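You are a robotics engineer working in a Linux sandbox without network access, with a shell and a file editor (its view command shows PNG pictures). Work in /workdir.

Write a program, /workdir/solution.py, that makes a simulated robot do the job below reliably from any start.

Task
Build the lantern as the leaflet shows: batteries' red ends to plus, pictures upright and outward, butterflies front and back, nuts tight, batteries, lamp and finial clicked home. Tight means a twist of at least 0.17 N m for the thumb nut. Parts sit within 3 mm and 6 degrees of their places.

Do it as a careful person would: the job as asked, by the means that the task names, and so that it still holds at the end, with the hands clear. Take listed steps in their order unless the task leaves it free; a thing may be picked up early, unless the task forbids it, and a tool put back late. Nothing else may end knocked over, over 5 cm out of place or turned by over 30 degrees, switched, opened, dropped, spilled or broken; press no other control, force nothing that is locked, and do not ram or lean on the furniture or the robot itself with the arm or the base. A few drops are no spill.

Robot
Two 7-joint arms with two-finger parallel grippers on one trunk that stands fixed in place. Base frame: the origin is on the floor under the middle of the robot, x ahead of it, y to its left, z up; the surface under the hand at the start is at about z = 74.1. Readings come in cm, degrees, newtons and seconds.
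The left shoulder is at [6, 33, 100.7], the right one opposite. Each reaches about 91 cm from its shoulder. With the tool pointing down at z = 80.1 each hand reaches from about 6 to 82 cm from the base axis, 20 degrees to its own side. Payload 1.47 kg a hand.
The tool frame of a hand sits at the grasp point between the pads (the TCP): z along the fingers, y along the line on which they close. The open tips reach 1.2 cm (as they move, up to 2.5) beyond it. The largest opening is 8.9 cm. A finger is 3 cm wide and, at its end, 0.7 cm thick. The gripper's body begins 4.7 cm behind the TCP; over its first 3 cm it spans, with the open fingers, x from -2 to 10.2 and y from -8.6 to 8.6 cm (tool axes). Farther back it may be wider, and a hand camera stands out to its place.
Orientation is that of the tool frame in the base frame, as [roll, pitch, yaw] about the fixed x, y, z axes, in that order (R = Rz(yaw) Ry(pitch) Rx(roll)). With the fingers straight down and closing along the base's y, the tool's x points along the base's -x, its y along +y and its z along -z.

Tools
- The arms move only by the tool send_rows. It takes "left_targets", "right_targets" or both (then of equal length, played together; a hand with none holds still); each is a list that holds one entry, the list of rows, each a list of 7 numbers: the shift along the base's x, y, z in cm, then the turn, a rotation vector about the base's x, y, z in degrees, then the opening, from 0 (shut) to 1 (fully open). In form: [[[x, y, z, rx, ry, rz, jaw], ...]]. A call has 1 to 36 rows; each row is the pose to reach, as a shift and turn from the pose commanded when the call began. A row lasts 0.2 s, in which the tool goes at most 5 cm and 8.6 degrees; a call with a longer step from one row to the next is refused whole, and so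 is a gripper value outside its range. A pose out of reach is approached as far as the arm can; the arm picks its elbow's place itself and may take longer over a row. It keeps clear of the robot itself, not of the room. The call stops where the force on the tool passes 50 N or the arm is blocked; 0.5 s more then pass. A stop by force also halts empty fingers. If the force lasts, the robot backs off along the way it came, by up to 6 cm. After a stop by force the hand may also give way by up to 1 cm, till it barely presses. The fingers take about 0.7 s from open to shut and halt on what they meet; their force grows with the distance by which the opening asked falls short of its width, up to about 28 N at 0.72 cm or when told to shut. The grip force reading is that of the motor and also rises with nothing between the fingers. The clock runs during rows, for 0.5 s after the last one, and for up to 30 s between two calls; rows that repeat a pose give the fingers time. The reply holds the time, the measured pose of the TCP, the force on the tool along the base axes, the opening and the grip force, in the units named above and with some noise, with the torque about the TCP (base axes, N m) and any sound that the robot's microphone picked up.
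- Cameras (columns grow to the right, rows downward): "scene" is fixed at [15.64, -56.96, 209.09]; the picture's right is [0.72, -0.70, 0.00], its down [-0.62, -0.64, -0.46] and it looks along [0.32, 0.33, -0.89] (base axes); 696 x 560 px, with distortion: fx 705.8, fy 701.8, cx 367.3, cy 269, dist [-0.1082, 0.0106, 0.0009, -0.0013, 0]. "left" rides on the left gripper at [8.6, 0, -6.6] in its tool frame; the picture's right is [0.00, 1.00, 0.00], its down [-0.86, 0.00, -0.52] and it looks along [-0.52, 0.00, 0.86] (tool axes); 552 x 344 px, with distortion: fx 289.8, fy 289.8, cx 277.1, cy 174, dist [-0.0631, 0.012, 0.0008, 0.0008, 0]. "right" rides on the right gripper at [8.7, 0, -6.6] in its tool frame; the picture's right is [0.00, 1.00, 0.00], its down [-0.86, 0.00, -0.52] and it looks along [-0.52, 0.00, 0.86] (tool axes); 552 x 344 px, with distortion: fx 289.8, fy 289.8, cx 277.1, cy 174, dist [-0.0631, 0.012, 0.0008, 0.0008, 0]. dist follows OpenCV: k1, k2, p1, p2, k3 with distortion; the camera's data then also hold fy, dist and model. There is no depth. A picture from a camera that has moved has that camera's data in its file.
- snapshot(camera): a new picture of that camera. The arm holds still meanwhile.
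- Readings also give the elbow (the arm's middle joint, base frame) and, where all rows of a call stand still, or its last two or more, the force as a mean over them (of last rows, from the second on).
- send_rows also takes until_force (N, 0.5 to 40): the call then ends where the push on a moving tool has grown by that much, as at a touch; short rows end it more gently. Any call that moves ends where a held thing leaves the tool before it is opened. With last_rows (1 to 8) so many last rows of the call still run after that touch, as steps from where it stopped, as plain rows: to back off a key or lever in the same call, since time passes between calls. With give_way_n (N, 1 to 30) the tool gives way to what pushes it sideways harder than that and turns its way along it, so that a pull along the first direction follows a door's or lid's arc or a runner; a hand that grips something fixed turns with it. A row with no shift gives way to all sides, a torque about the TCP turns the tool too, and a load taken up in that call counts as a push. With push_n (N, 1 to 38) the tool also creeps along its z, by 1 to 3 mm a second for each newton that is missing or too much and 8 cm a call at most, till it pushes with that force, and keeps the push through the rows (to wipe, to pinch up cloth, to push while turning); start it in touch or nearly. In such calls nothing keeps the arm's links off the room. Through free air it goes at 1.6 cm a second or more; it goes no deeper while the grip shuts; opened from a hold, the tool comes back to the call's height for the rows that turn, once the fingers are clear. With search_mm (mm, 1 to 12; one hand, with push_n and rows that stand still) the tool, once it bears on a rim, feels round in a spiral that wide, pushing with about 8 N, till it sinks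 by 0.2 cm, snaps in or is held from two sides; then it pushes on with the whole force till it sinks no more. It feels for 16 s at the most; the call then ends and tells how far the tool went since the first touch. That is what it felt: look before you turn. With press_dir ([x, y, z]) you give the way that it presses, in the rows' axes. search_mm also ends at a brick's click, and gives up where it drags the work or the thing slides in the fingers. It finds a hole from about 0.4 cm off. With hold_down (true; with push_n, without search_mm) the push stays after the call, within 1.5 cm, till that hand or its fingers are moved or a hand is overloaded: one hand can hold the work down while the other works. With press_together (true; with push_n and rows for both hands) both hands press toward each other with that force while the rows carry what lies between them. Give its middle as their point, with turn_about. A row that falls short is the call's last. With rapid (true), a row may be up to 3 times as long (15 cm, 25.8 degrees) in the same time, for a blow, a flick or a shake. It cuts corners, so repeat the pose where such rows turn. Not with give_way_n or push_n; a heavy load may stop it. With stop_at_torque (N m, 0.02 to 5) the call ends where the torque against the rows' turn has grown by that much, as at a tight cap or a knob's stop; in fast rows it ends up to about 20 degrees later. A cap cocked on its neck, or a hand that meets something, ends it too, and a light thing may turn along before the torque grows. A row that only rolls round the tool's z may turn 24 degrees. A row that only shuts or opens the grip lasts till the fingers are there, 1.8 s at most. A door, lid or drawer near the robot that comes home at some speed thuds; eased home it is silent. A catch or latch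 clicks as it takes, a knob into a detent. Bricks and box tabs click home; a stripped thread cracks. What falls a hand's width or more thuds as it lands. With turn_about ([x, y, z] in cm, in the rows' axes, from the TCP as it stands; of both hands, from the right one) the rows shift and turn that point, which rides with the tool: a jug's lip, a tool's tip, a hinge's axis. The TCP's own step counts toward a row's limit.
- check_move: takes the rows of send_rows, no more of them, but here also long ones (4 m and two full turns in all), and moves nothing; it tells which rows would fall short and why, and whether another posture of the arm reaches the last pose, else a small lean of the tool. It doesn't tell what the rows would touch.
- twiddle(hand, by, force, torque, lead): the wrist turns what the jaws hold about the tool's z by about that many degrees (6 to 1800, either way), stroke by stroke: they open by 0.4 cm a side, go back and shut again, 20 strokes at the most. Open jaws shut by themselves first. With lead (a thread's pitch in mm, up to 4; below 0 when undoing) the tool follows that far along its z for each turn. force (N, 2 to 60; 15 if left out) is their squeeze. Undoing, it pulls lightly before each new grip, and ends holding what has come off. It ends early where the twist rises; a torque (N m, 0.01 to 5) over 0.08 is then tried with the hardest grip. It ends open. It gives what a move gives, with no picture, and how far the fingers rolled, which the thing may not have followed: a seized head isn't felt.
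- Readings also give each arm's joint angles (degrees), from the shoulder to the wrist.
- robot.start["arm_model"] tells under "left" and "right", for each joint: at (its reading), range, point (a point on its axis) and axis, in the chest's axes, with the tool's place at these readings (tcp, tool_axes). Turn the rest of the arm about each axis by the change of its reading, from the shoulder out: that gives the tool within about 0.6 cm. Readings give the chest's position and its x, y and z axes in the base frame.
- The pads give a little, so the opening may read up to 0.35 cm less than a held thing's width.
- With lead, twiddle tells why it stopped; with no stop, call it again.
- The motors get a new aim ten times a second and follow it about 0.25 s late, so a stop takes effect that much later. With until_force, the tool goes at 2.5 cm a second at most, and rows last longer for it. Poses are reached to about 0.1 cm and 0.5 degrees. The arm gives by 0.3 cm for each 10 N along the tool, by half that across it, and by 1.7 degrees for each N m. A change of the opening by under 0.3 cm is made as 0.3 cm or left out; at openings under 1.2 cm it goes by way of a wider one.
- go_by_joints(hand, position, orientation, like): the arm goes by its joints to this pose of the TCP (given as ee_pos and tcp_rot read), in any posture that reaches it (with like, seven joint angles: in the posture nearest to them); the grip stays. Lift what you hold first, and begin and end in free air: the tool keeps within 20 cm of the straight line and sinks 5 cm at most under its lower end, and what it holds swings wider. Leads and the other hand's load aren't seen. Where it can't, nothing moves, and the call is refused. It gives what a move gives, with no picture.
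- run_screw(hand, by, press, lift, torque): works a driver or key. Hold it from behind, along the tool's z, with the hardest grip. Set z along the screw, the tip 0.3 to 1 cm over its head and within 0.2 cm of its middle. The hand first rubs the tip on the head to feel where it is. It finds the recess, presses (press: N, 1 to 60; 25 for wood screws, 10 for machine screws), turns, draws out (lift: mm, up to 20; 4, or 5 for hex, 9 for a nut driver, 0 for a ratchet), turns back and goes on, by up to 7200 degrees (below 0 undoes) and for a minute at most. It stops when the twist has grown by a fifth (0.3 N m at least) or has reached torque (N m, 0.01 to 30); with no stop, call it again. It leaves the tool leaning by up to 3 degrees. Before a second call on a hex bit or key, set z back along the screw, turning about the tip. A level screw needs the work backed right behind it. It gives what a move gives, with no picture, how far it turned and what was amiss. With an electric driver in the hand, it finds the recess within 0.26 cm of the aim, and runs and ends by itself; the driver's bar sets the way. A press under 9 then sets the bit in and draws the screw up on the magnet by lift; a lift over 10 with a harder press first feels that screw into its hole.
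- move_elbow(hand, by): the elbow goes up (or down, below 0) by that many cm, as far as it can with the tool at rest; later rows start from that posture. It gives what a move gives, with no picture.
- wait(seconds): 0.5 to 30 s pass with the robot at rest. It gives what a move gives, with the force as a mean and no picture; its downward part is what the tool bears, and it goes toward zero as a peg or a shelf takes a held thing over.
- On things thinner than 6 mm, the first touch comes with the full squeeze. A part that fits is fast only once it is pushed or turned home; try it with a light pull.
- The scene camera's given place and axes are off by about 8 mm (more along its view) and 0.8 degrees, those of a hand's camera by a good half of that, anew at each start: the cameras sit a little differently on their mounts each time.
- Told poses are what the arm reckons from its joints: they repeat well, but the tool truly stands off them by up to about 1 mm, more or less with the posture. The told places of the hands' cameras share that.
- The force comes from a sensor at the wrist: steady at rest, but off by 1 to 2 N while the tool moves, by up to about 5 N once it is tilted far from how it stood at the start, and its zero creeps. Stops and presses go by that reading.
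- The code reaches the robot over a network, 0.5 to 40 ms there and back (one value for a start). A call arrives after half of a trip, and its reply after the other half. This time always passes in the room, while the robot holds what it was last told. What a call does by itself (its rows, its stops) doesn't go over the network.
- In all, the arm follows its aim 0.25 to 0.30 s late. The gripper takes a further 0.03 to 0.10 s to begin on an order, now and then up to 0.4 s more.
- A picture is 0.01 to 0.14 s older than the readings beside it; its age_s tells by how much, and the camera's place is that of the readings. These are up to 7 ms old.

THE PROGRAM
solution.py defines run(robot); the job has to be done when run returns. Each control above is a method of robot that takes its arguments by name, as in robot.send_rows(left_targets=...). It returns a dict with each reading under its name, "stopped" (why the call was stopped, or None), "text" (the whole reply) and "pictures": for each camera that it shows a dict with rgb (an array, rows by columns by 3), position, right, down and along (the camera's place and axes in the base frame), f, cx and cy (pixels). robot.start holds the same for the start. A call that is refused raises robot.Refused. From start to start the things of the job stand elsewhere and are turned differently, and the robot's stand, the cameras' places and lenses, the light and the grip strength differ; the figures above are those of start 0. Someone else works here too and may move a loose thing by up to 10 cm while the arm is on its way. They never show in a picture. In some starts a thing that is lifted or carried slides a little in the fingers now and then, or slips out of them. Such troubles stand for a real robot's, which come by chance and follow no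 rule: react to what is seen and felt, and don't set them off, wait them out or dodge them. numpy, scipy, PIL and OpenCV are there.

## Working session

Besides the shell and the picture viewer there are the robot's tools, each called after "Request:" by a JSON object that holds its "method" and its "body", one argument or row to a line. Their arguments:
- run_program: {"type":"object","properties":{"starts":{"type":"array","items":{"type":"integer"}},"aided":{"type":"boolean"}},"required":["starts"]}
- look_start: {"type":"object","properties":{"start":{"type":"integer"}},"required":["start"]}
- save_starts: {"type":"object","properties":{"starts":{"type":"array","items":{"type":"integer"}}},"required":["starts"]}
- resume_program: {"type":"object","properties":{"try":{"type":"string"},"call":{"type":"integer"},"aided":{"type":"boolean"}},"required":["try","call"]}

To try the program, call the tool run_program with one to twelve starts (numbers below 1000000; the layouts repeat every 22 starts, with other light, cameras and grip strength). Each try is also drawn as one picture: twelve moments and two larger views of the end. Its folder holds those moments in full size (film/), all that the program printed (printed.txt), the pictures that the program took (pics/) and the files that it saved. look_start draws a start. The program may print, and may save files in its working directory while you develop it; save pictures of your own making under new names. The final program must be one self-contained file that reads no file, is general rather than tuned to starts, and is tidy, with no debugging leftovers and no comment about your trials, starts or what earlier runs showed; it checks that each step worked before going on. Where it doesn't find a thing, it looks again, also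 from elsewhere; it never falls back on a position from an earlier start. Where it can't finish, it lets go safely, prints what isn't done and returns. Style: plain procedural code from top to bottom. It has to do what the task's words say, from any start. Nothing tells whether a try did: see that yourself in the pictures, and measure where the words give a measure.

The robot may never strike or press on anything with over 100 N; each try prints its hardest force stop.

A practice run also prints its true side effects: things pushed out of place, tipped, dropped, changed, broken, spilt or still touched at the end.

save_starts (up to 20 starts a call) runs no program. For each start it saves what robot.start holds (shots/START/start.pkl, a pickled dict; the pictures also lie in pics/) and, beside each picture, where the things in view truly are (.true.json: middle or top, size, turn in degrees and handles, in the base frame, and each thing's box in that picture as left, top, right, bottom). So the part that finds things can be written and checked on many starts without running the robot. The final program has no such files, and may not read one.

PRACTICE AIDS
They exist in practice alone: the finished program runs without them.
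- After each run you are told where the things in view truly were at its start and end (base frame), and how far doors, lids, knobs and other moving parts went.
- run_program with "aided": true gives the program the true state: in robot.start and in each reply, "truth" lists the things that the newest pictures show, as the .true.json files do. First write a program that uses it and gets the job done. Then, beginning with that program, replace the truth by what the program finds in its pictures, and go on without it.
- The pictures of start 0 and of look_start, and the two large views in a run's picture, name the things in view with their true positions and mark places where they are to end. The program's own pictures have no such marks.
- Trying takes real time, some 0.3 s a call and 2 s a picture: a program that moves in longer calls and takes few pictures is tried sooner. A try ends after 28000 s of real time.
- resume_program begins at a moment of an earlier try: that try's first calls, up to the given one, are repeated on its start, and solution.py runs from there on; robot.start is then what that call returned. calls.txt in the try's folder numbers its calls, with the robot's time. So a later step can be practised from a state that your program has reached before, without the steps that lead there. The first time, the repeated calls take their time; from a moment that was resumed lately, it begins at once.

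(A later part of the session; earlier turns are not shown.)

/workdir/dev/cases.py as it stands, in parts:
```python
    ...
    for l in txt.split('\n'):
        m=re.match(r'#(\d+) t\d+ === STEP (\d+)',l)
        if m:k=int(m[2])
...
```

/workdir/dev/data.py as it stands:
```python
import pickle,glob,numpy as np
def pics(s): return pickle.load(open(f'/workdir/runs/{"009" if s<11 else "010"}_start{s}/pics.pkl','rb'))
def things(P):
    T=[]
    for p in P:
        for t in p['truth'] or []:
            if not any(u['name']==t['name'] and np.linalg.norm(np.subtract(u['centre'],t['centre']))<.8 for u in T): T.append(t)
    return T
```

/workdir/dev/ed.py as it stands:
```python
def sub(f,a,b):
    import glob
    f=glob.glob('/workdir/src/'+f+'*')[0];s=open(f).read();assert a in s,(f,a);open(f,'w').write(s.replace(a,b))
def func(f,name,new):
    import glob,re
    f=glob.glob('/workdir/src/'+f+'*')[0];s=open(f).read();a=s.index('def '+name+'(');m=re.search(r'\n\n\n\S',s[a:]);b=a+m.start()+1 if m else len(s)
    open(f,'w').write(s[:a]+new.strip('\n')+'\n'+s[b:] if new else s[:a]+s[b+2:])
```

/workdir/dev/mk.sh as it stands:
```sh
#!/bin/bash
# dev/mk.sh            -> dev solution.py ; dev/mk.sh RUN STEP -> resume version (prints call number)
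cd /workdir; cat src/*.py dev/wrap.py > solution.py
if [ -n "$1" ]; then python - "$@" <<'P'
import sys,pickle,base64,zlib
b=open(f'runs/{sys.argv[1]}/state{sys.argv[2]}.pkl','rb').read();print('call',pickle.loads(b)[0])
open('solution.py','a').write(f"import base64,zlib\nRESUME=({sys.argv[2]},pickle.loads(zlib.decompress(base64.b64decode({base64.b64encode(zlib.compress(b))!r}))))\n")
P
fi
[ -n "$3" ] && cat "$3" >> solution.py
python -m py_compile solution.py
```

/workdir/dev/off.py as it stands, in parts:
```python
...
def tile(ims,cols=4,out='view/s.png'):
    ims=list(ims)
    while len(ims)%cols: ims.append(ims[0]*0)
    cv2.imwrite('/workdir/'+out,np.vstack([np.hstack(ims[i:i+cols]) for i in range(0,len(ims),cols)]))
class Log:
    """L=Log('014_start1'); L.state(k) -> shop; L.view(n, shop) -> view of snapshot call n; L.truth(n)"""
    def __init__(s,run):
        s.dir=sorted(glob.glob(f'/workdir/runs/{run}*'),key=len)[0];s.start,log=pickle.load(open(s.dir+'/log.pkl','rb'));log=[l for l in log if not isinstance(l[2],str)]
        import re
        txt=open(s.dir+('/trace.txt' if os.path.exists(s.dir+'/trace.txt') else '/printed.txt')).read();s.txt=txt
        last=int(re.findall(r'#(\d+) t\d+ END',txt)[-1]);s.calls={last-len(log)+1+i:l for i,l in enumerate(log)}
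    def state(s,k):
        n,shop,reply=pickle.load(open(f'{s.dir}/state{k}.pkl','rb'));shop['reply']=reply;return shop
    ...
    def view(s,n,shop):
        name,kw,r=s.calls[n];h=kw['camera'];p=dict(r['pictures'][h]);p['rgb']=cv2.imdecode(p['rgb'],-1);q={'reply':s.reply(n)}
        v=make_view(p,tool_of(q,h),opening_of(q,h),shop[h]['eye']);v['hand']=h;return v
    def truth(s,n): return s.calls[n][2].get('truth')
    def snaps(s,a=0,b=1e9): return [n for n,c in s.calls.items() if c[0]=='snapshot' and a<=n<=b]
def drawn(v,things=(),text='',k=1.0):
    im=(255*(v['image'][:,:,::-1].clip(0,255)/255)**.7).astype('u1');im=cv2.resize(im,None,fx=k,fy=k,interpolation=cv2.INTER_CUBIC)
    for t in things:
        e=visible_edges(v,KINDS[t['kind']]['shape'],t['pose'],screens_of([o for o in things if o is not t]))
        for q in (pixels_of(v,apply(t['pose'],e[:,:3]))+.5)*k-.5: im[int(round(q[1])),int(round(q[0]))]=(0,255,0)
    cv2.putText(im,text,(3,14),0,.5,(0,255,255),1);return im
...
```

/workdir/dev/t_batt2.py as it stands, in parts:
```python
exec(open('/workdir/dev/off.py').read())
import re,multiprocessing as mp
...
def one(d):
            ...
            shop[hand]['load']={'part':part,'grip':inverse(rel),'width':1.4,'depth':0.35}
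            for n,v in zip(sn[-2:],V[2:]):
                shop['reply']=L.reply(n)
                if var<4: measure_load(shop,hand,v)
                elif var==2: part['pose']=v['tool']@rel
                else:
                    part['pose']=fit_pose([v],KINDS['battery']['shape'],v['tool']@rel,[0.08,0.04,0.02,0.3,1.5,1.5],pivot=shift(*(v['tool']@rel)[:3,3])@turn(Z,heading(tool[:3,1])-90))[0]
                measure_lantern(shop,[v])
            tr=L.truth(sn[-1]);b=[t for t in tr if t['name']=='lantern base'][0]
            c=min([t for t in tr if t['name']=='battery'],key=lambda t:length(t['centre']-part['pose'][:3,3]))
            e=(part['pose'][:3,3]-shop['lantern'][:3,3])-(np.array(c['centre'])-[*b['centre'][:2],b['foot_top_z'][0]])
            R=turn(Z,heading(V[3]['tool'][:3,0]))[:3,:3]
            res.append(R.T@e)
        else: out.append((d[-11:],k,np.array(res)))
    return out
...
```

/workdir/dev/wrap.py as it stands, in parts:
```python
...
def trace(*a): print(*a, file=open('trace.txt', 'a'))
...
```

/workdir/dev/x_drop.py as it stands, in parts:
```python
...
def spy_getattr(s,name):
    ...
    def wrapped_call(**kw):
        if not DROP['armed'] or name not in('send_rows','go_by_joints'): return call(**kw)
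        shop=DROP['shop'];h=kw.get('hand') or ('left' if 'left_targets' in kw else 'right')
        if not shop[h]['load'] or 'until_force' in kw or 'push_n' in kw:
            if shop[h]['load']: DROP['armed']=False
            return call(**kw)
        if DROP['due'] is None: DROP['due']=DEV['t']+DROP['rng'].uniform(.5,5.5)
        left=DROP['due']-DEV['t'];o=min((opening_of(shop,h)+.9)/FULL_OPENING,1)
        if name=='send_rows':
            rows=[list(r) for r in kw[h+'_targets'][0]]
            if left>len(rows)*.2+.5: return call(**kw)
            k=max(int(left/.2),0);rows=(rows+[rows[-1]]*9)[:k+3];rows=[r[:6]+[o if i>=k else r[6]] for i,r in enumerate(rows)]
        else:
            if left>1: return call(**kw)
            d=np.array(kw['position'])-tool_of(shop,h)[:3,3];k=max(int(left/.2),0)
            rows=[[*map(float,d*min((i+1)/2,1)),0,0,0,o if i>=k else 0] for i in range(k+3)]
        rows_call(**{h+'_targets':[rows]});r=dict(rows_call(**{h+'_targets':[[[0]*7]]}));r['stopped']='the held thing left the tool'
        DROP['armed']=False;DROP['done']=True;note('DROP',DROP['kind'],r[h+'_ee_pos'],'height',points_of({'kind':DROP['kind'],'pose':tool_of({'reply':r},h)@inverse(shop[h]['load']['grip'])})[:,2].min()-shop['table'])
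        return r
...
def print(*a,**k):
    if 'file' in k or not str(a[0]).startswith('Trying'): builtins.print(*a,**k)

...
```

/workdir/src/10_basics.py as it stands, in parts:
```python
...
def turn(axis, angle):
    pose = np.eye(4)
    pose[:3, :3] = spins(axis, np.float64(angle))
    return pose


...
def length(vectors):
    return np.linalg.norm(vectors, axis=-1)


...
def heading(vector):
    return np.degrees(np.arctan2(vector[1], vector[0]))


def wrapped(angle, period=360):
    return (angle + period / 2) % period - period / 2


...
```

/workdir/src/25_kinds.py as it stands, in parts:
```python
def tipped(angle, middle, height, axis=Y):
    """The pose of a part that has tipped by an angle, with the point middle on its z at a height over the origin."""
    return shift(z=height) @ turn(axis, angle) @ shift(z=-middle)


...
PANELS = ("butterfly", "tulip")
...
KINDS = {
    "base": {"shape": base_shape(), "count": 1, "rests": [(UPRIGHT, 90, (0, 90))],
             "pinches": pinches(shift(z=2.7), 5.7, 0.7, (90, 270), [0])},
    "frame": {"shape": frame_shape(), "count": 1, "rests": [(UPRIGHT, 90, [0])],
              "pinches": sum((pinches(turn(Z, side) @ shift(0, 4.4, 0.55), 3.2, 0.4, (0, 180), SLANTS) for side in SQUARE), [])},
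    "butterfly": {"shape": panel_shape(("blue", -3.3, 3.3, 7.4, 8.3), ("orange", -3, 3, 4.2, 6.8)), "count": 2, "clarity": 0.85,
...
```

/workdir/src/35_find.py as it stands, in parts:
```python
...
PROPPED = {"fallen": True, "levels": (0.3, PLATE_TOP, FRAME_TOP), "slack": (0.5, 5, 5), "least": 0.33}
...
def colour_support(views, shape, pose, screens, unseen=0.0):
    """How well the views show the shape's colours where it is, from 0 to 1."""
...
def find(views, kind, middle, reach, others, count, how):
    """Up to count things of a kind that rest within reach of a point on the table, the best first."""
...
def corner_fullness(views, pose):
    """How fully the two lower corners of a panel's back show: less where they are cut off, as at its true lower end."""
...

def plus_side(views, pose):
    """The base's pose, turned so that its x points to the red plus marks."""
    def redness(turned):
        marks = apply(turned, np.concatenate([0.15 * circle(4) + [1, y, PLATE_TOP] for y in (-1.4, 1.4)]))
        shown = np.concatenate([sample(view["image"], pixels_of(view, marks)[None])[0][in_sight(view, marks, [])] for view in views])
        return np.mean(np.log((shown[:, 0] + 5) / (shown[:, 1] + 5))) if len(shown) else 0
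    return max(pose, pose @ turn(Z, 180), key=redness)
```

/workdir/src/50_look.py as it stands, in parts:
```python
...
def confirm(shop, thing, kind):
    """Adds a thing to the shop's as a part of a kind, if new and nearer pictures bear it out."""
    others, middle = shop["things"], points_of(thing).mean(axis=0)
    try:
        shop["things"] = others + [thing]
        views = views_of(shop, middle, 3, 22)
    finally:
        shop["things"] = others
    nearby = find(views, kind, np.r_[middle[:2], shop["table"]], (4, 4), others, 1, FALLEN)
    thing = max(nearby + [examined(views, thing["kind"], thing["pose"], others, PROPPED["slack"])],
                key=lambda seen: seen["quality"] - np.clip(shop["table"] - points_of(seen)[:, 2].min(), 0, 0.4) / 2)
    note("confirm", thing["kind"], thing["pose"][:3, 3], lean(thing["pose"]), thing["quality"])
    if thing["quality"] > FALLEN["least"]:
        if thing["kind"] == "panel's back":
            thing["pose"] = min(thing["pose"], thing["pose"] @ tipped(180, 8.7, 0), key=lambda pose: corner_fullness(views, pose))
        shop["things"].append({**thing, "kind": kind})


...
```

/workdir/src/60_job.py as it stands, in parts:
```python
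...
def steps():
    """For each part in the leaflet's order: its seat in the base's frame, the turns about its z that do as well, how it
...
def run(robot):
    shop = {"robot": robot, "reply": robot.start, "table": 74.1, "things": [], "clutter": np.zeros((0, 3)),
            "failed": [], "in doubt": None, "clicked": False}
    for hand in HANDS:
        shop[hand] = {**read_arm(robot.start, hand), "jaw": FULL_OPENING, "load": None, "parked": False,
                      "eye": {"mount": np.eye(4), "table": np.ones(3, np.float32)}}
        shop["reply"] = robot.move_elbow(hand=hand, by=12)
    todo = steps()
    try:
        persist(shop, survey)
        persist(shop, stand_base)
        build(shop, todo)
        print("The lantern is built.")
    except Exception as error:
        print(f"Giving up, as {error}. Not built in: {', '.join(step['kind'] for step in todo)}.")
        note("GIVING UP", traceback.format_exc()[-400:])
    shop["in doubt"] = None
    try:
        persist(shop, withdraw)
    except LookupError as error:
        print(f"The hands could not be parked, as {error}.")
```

View /workdir/view/s.png

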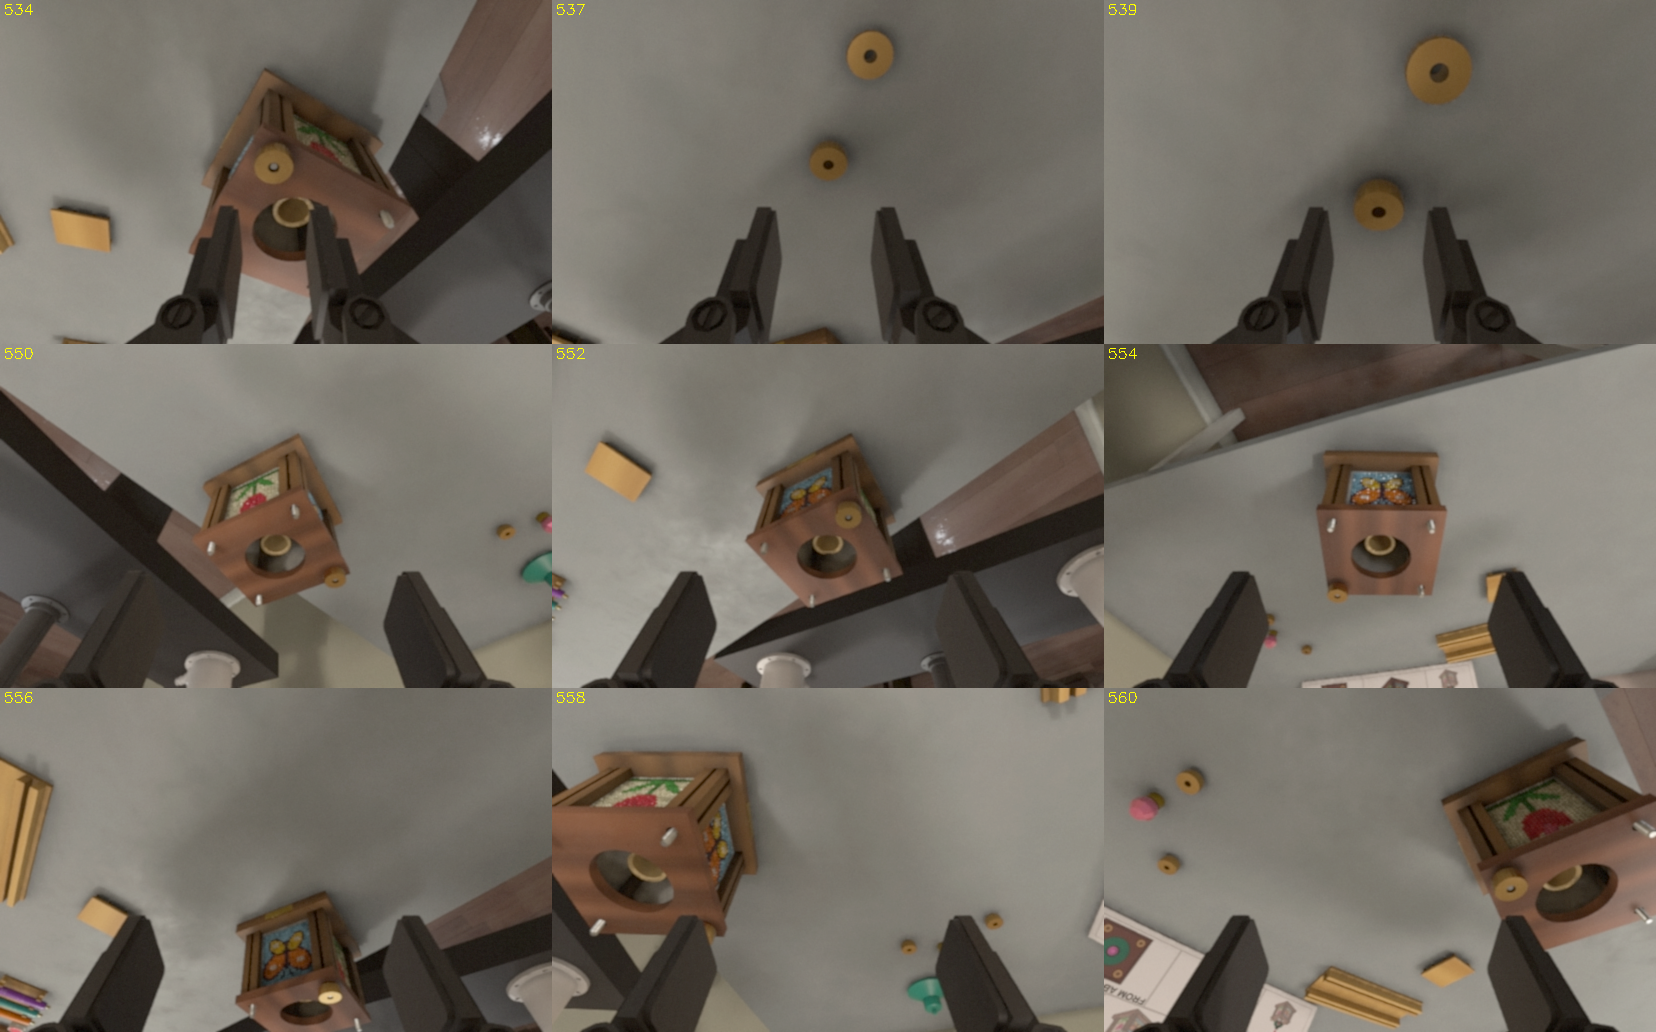

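```bash
cd /workdir; cat > dev/slips.py <<'E'
exec(open('/workdir/dev/off.py').read())
import re
rows=[]
for d in sorted(sum((glob.glob(f'/workdir/runs/{r}_start*') for r in sys.argv[1:]),[])):
    try: L=Log(d.split('/')[-1])
    except Exception: continue
    takes=[(int(m[1]),m[2]) for m in re.finditer(r'#(\d+) t\d+ take (\w+)',L.txt)]
    stepsn=[int(m[1]) for m in re.finditer(r'#(\d+) t\d+ === STEP',L.txt)]
    built_='is built' in open(L.dir+'/printed.txt').read()
    try: tz=L.state(0)['table']
    except Exception: continue
    for n,c in L.calls.items():
        if 'left the tool' in str(c[2].get('stopped')):
            kind=[k for m,k in takes if m<n][-1];h='left' if 'left hand' in c[2]['text'] or c[1].get('hand')=='left' or 'left_targets' in c[1] else 'right'
            p=np.array(c[2][h+'_ee_pos'])
            before={tuple(t['centre']) for m in L.snaps(0,n) for t in L.truth(m) or [] if kind in t['name']}
            after=[t for m in L.snaps(n)[2:30] for t in L.truth(m) or [] if kind in t['name'] and all(length(np.subtract(t['centre'],b))>.5 for b in before)]
            t=after[0] if after else None
            rows.append((kind,round(p[2]-tz-2.5),d[-11:],n,t and round(length(t['centre'][:2]-p[:2])),t and t['tilt'],t and round(t['foot_top_z'][0]-tz,1),'ok' if built_ or max(stepsn)>n else 'FAIL'))
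for r in sorted(rows): print(*r)
E
timeout 550 python dev/slips.py 018 022 025 027 | cut -c1-100
```

```text
base 5 /018_start8 48 17 0 2.8 ok
base 5 022_start56 71 27 0 2.9 ok
battery 4 /018_start8 123 48 25 2.9 ok
battery 18 /018_start5 114 1 170 -0.1 ok
butterfly 1 025_start76 714 6 90 0.0 FAIL
butterfly 11 022_start57 311 1 4 0.6 FAIL
butterfly 23 018_start12 236 18 90 1.1 ok
butterfly 24 025_start76 484 20 80 0.0 FAIL
finial 16 027_start92 634 None None None ok
finial 23 /018_start5 712 None None None FAIL
frame 18 027_start94 541 7 66 2.0 FAIL
nut 3 025_start79 466 37 1 3.0 ok
nut 3 025_start83 466 24 1 17.7 ok
nut 5 025_start77 611 3 180 -0.0 FAIL
nut 5 27_start100 513 36 1 17.5 ok
nut 8 018_start14 341 5 180 0.1 ok
nut 9 27_start100 609 None None None ok
nut 10 025_start86 449 3 180 0.0 FAIL
nut 12 022_start62 374 None None None ok
nut 12 022_start62 452 42 0 17.8 ok
nut 13 022_start62 403 42 0 17.8 ok
nut 13 027_start98 545 78 90 -73.9 ok
nut 15 022_start56 494 None None None ok
nut 16 022_start61 370 17 0 17.6 ok
nut 16 022_start61 413 None None None ok
nut 17 /018_start9 394 2 0 12.0 FAIL
nut 17 022_start59 458 None None None ok
nut 17 025_start85 557 2 90 0.1 ok
nut 18 025_start85 818 4 0 12.2 FAIL
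post 10 022_start59 174 22 1 15.0 ok
post 11 025_start85 310 58 179 14.9 ok
post 18 027_start94 225 7 90 -0.0 ok
post 20 025_start85 279 6 90 0.1 ok
post 22 022_start59 239 9 90 -0.0 ok
post 23 025_start76 271 5 90 0.0 ok
post 23 025_start76 304 4 90 0.0 ok
post 23 027_start92 233 0 0 0.0 ok
post 23 027_start98 278 8 90 0.1 ok
post 25 025_start77 356 1 0 -0.0 ok
roof 13 022_start56 537 2 0 0.0 ok
roof 18 022_start56 558 7 0 0.0 ok
shade 19 025_start82 233 5 90 -0.5 ok
tulip 24 025_start76 434 2 15 0.0 ok
```

```bash
cd /workdir; grep -E "^#" runs/024_start67/trace.txt | grep -E "tulip|DROP|RECOV|FAILED" | grep -v -E " (load|near) " | awk '{print}' | cut -c1-130 | sed -n 1,40p | grep -n -E "tulip|FAILED" | head -30; cat > /tmp/a.py <<'E'
exec(open('/workdir/dev/off.py').read())
for d in sorted(glob.glob('/workdir/runs/02[3457]_start*')):
    try: L=Log(d.split('/')[-1])
    except Exception: continue
    for n in L.snaps()[::-1]:
        T=L.truth(n) or [];P=[t for t in T if 'tulip' in t['name'] or 'butterfly' in t['name']];B=[t for t in T if t['name']=='lantern base']
        if len(P)==4 and B:
            b=B[0];o=[]
            for t in P:
                r=np.subtract(t['centre'],b['centre'])
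                if length(r[:2])<5.5 and (abs(wrapped(t['yaw']-90-heading(r)))>8 or t['tilt']>6): o.append((t['name'],round(wrapped(t['yaw']-90-heading(r))),t['tilt']))
            if o: print(d[-11:],n,o)
            break
E
timeout 500 python /tmp/a.py | cut -c1-200
```

```text
9:#493 t767 === STEP 9.0 tulip cpu 73.08
10:#493 t767 take tulip left 6.57 tilt 9.28 10.0 7.8 [67.92 24.09 75.13]
11:#506 t790 DROP tulip [61.37 13.44 100.59] height 16.86
12:#521 t825 candidate tulip 0.0 [62.8 22.06 74.71] 90.29 0.79
13:#527 t840 confirm tulip [62.81 22.09 74.64] 90.06 0.78
14:#527 t840 drag tulip left 0.0 [59.4 25.22 77.26] [-12.89 0.0 0.0]
15:#545 t886 candidate tulip 0.0 [50.03 22.1 74.65] 90.26 0.67
16:#545 t886 take tulip left 14.28 tilt 45.31 45.0 7.8 [50.03 22.11 74.68]
17:#567 t915 in tulip 4.95
18:#570 t918 seated tulip 0.94 [0.0 0.0 0.12 -0.02 0.39 -0.07]
19:#570 t918 RECOVERED tulip
21:#901 t1445 FAILED butterfly the lantern was not seen in its place
22:#914 t1462 === STEP 11.0 tulip cpu 166.31
23:#914 t1462 take tulip left 7.81 tilt 20.13 20.0 7.8 [78.6 17.75 75.13]
24:#939 t1497 in tulip 4.24
25:#942 t1499 seated tulip 0.98 [0.02 0.0 0.06 -0.05 -0.03 -0.03]
024_start67 1097 [('tulip panel', -180, 0)]
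```

```bash
cd /workdir; cat > /tmp/a.py <<'E'
exec(open('/workdir/dev/off.py').read())
L=Log('024_start67');shop=L.state(9)
ns=L.snaps(540,571);print(ns)
tile([drawn(L.view(n,shop),[],str(n)) for n in ns[:9]],3)
for n in ns: print(n,[(t['centre'],t['yaw'],t['tilt']) for t in L.truth(n) if 'tulip' in t['name']])
E
python /tmp/a.py | cut -c1-200
```

```text
[541, 543, 545, 548, 550, 563, 565, 570]
541 [([46.8, 25.0, 74.7], 47.0, 90), ([78.4, 17.7, 79.5], -62.0, 2)]
543 [([46.8, 25.0, 74.7], 47.0, 90), ([78.4, 17.7, 79.5], -62.0, 2)]
545 [([46.8, 25.0, 74.7], 47.0, 90), ([78.4, 17.7, 79.5], -62.0, 2)]
548 [([46.8, 25.0, 74.7], 47.0, 90), ([78.4, 17.7, 79.5], -62.0, 2)]
550 [([46.8, 25.0, 74.7], 47.0, 90), ([78.4, 17.7, 79.5], -62.0, 2)]
563 [([34.8, 0.0, 93.5], 90.0, 3), ([78.4, 17.7, 79.5], -62.0, 2)]
565 [([34.9, 0.0, 90.5], 90.0, 1), ([78.4, 17.7, 79.5], -62.0, 2)]
570 [([34.9, 0.0, 80.7], 90.0, 0), ([78.4, 17.7, 79.5], -62.0, 2)]
```

View /workdir/view/s.png

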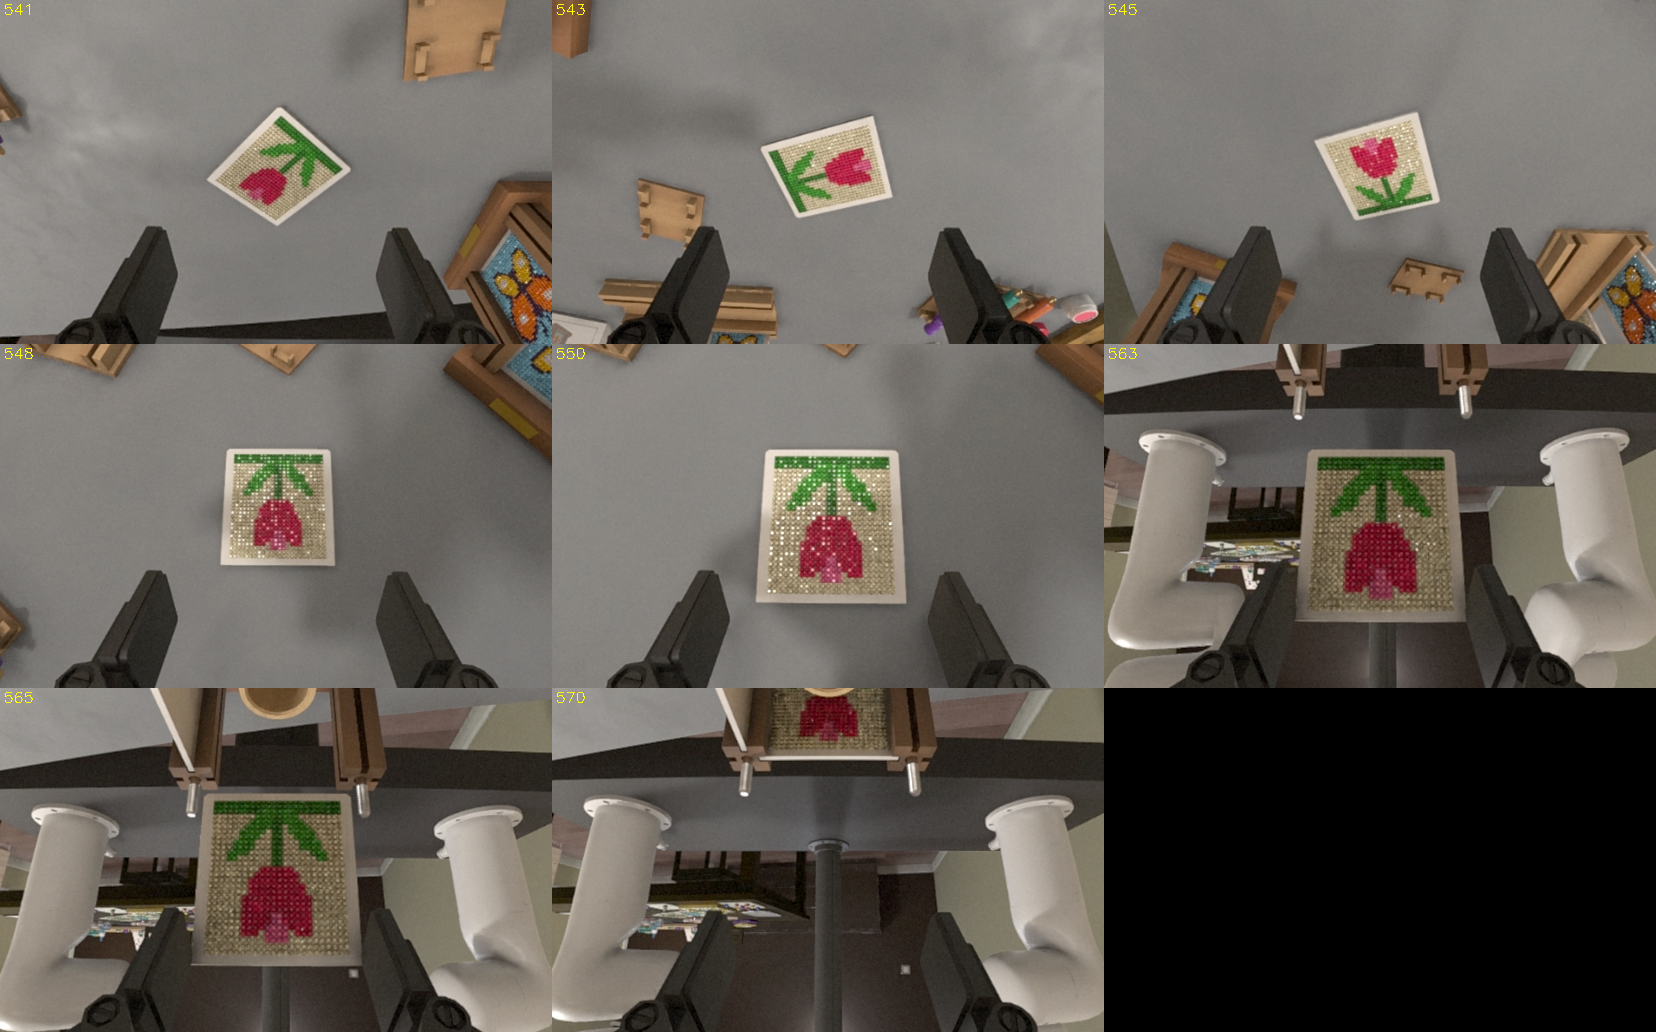

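```bash
cd /workdir; grep -E "^#545" runs/024_start67/trace.txt | cut -c1-120; cat > /tmp/e.py <<'E'
exec(open('/workdir/dev/ed.py').read())
sub('35','''def plus_side(''','''def way_round(views, kind, pose):
    """The pose of a panel that seems to show its back at a pose: by its picture if that shows after all, else by its corners."""
    ends = [pose, pose @ tipped(180, 8.7, 0)]
    shown = [colour_support(views, KINDS[kind]["shape"], end @ turn(Z, 180), []) for end in ends]
    return ends[np.argmax(shown)] @ turn(Z, 180) if max(shown) > 0.25 else min(ends, key=lambda end: corner_fullness(views, end))


def plus_side(''')
sub('50','''min(thing["pose"], thing["pose"] @ tipped(180, 8.7, 0), key=lambda pose: corner_fullness(views, pose))''','''way_round(views, kind, thing["pose"])''')
E
python /tmp/e.py
cat > /tmp/a.py <<'E'
exec(open('/workdir/dev/off.py').read())
import re
for d in sorted(glob.glob('/workdir/runs/02[45]_start*')):
    txt=open(d+'/trace.txt').read()
    for m in re.finditer(r"#(\d+) t\d+ confirm (tulip|butterfly|panel's back) \[(.*?)\] (\S+) (\S+)",txt):
        if float(m[4])<50 or float(m[5])<0.4: continue
        n=int(m[1]);k=int(float(re.findall(r'=== STEP (\S+) (\w+)',txt[:m.start()])[-1][0]));kind=steps()[k]['kind']
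        if kind not in PANELS: continue
        L=Log(d.split('/')[-1]);shop=L.state(k);V=[L.view(i,shop) for i in L.snaps(n-7,n)[-3:]]
        t=[t for t in L.truth(L.snaps(0,n)[-1]) if kind in t['name'] and t['tilt']>50][0]
        others=[o for o in shop['things'] if o['kind']!=kind or o['seat'] is not None]
        out=[]
        for f in find(V,"panel's back",np.r_[t['centre'][:2],shop['table']],(4,4),others,1,PROPPED):
            ends=[f['pose'],f['pose']@tipped(180,8.7,0)];p=way_round(V,kind,f['pose'])
            out=[round(f['quality'],2),[round(float(colour_support(V,KINDS[kind]['shape'],e@turn(Z,180),[])),2) for e in ends],round(heading(p[:3,0])),'up' if p[2,1]<0 else 'down']
        print(d[-11:],n,m[2],m[5],kind,t['yaw'],t['tilt'],*out,flush=True)
E
timeout 500 python /tmp/a.py | cut -c1-200
```

```text
#545 t886 confirm panel's back [43.62 27.99 74.64] 89.69 0.68
#545 t886   truth [46.8 25.0 74.7 90.0]
#545 t886 candidate tulip 0.0 [50.03 22.1 74.65] 90.26 0.67
#545 t886 take tulip left 14.28 tilt 45.31 45.0 7.8 [50.03 22.11 74.68]
024_start66 709 panel's back 0.77 butterfly -83.0 90 0.77 [0.0, 0.0] -83 down
024_start66 814 panel's back 0.81 tulip -80.0 90 0.81 [0.0, 0.0] -80 down
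024_start67 454 panel's back 0.82 butterfly 9.0 90 0.82 [0.0, 0.0] 9 down
024_start67 527 tulip 0.78 tulip 47.0 90 0.66 [0.0, 1.0] 47 up
024_start67 545 panel's back 0.68 tulip 47.0 90 0.68 [0.0, 1.0] 47 up
024_start67 603 panel's back 0.83 butterfly -65.0 84 0.83 [0.0, 0.0] -65 down
024_start68 326 panel's back 0.69 butterfly -69.0 90 0.69 [0.0, 0.0] -69 down
024_start68 347 panel's back 0.75 butterfly -69.0 90 0.75 [0.0, 0.0] -69 down
024_start68 378 panel's back 0.78 butterfly -53.0 90 0.78 [0.0, 0.0] -53 down
024_start68 443 panel's back 0.76 butterfly -54.0 90 0.73 [0.0, 0.0] -54 down
024_start69 505 panel's back 0.8 butterfly 1.0 90 0.8 [0.0, 0.0] 1 down
024_start69 527 panel's back 0.72 butterfly 1.0 90 0.72 [0.0, 0.0] 1 down
024_start69 585 panel's back 0.82 tulip -55.0 90 0.82 [0.0, 0.0] -55 down
024_start69 603 panel's back 0.77 tulip -55.0 90 0.77 [0.0, 0.0] -55 down
024_start69 747 tulip 0.78 tulip -2.0 81 0.7 [0.0, 1.0] -2 up
024_start69 774 tulip 0.77 tulip -2.0 81 0.67 [0.0, 1.0] -2 up
024_start69 800 tulip 0.75 tulip -2.0 81 0.69 [0.0, 1.0] -2 up
024_start69 827 tulip 0.78 tulip -3.0 81 0.71 [0.0, 1.0] -3 up
024_start69 853 tulip 0.76 tulip -3.0 81 0.7 [0.0, 1.0] -3 up
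024_start70 451 panel's back 0.86 butterfly -2.0 90 0.85 [0.0, 0.0] -2 down
024_start70 512 panel's back 0.88 tulip -67.0 105 0.88 [0.0, 0.0] -67 down
024_start70 532 panel's back 0.8 tulip -66.0 90 0.8 [0.0, 0.0] -66 down
024_start71 688 panel's back 0.73 butterfly -120.0 90 0.73 [0.0, 0.0] -120 down
024_start71 707 panel's back 0.75 butterfly -120.0 90 0.75 [0.0, 0.0] -120 down
024_start72 395 panel's back 0.71 butterfly -103.0 93 0.71 [0.0, 0.0] -103 down
024_start74 551 panel's back 0.69 butterfly 148.0 91 0.34 [0.0, 0.0] 63 down
024_start74 631 panel's back 0.83 butterfly 151.0 90 0.83 [0.0, 0.0] 151 down
024_start74 656 panel's back 0.83 butterfly 151.0 90 0.83 [0.0, 0.0] 151 down
024_start74 691 panel's back 0.73 butterfly 176.0 90 0.73 [0.0, 0.0] 176 down
024_start74 713 panel's back 0.66 butterfly 176.0 90 0.66 [0.0, 0.0] 176 down
024_start75 520 panel's back 0.79 tulip -58.0 90 0.79 [0.0, 0.0] -58 down
024_start75 576 butterfly 0.75 butterfly 19.0 90
024_start75 595 butterfly 0.68 butterfly 19.0 90 0.42 [0.17, 0.77] 19 up
025_start76 534 butterfly 1.02 butterfly -177.0 80 0.64 [0.0, 0.0] 91 down
025_start76 551 butterfly 0.84 butterfly -175.0 90
025_start76 582 butterfly 0.9 butterfly -157.0 90 0.35 [0.91, 0.25] -157 up
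025_start76 735 butterfly 0.84 butterfly 15.0 90 0.4 [0.21, 0.84] 15 up
```

```bash
cd /workdir; dev/mk.sh; python -c "import ast;ast.parse(open('solution.py').read())"
```

```text
(no output)
```

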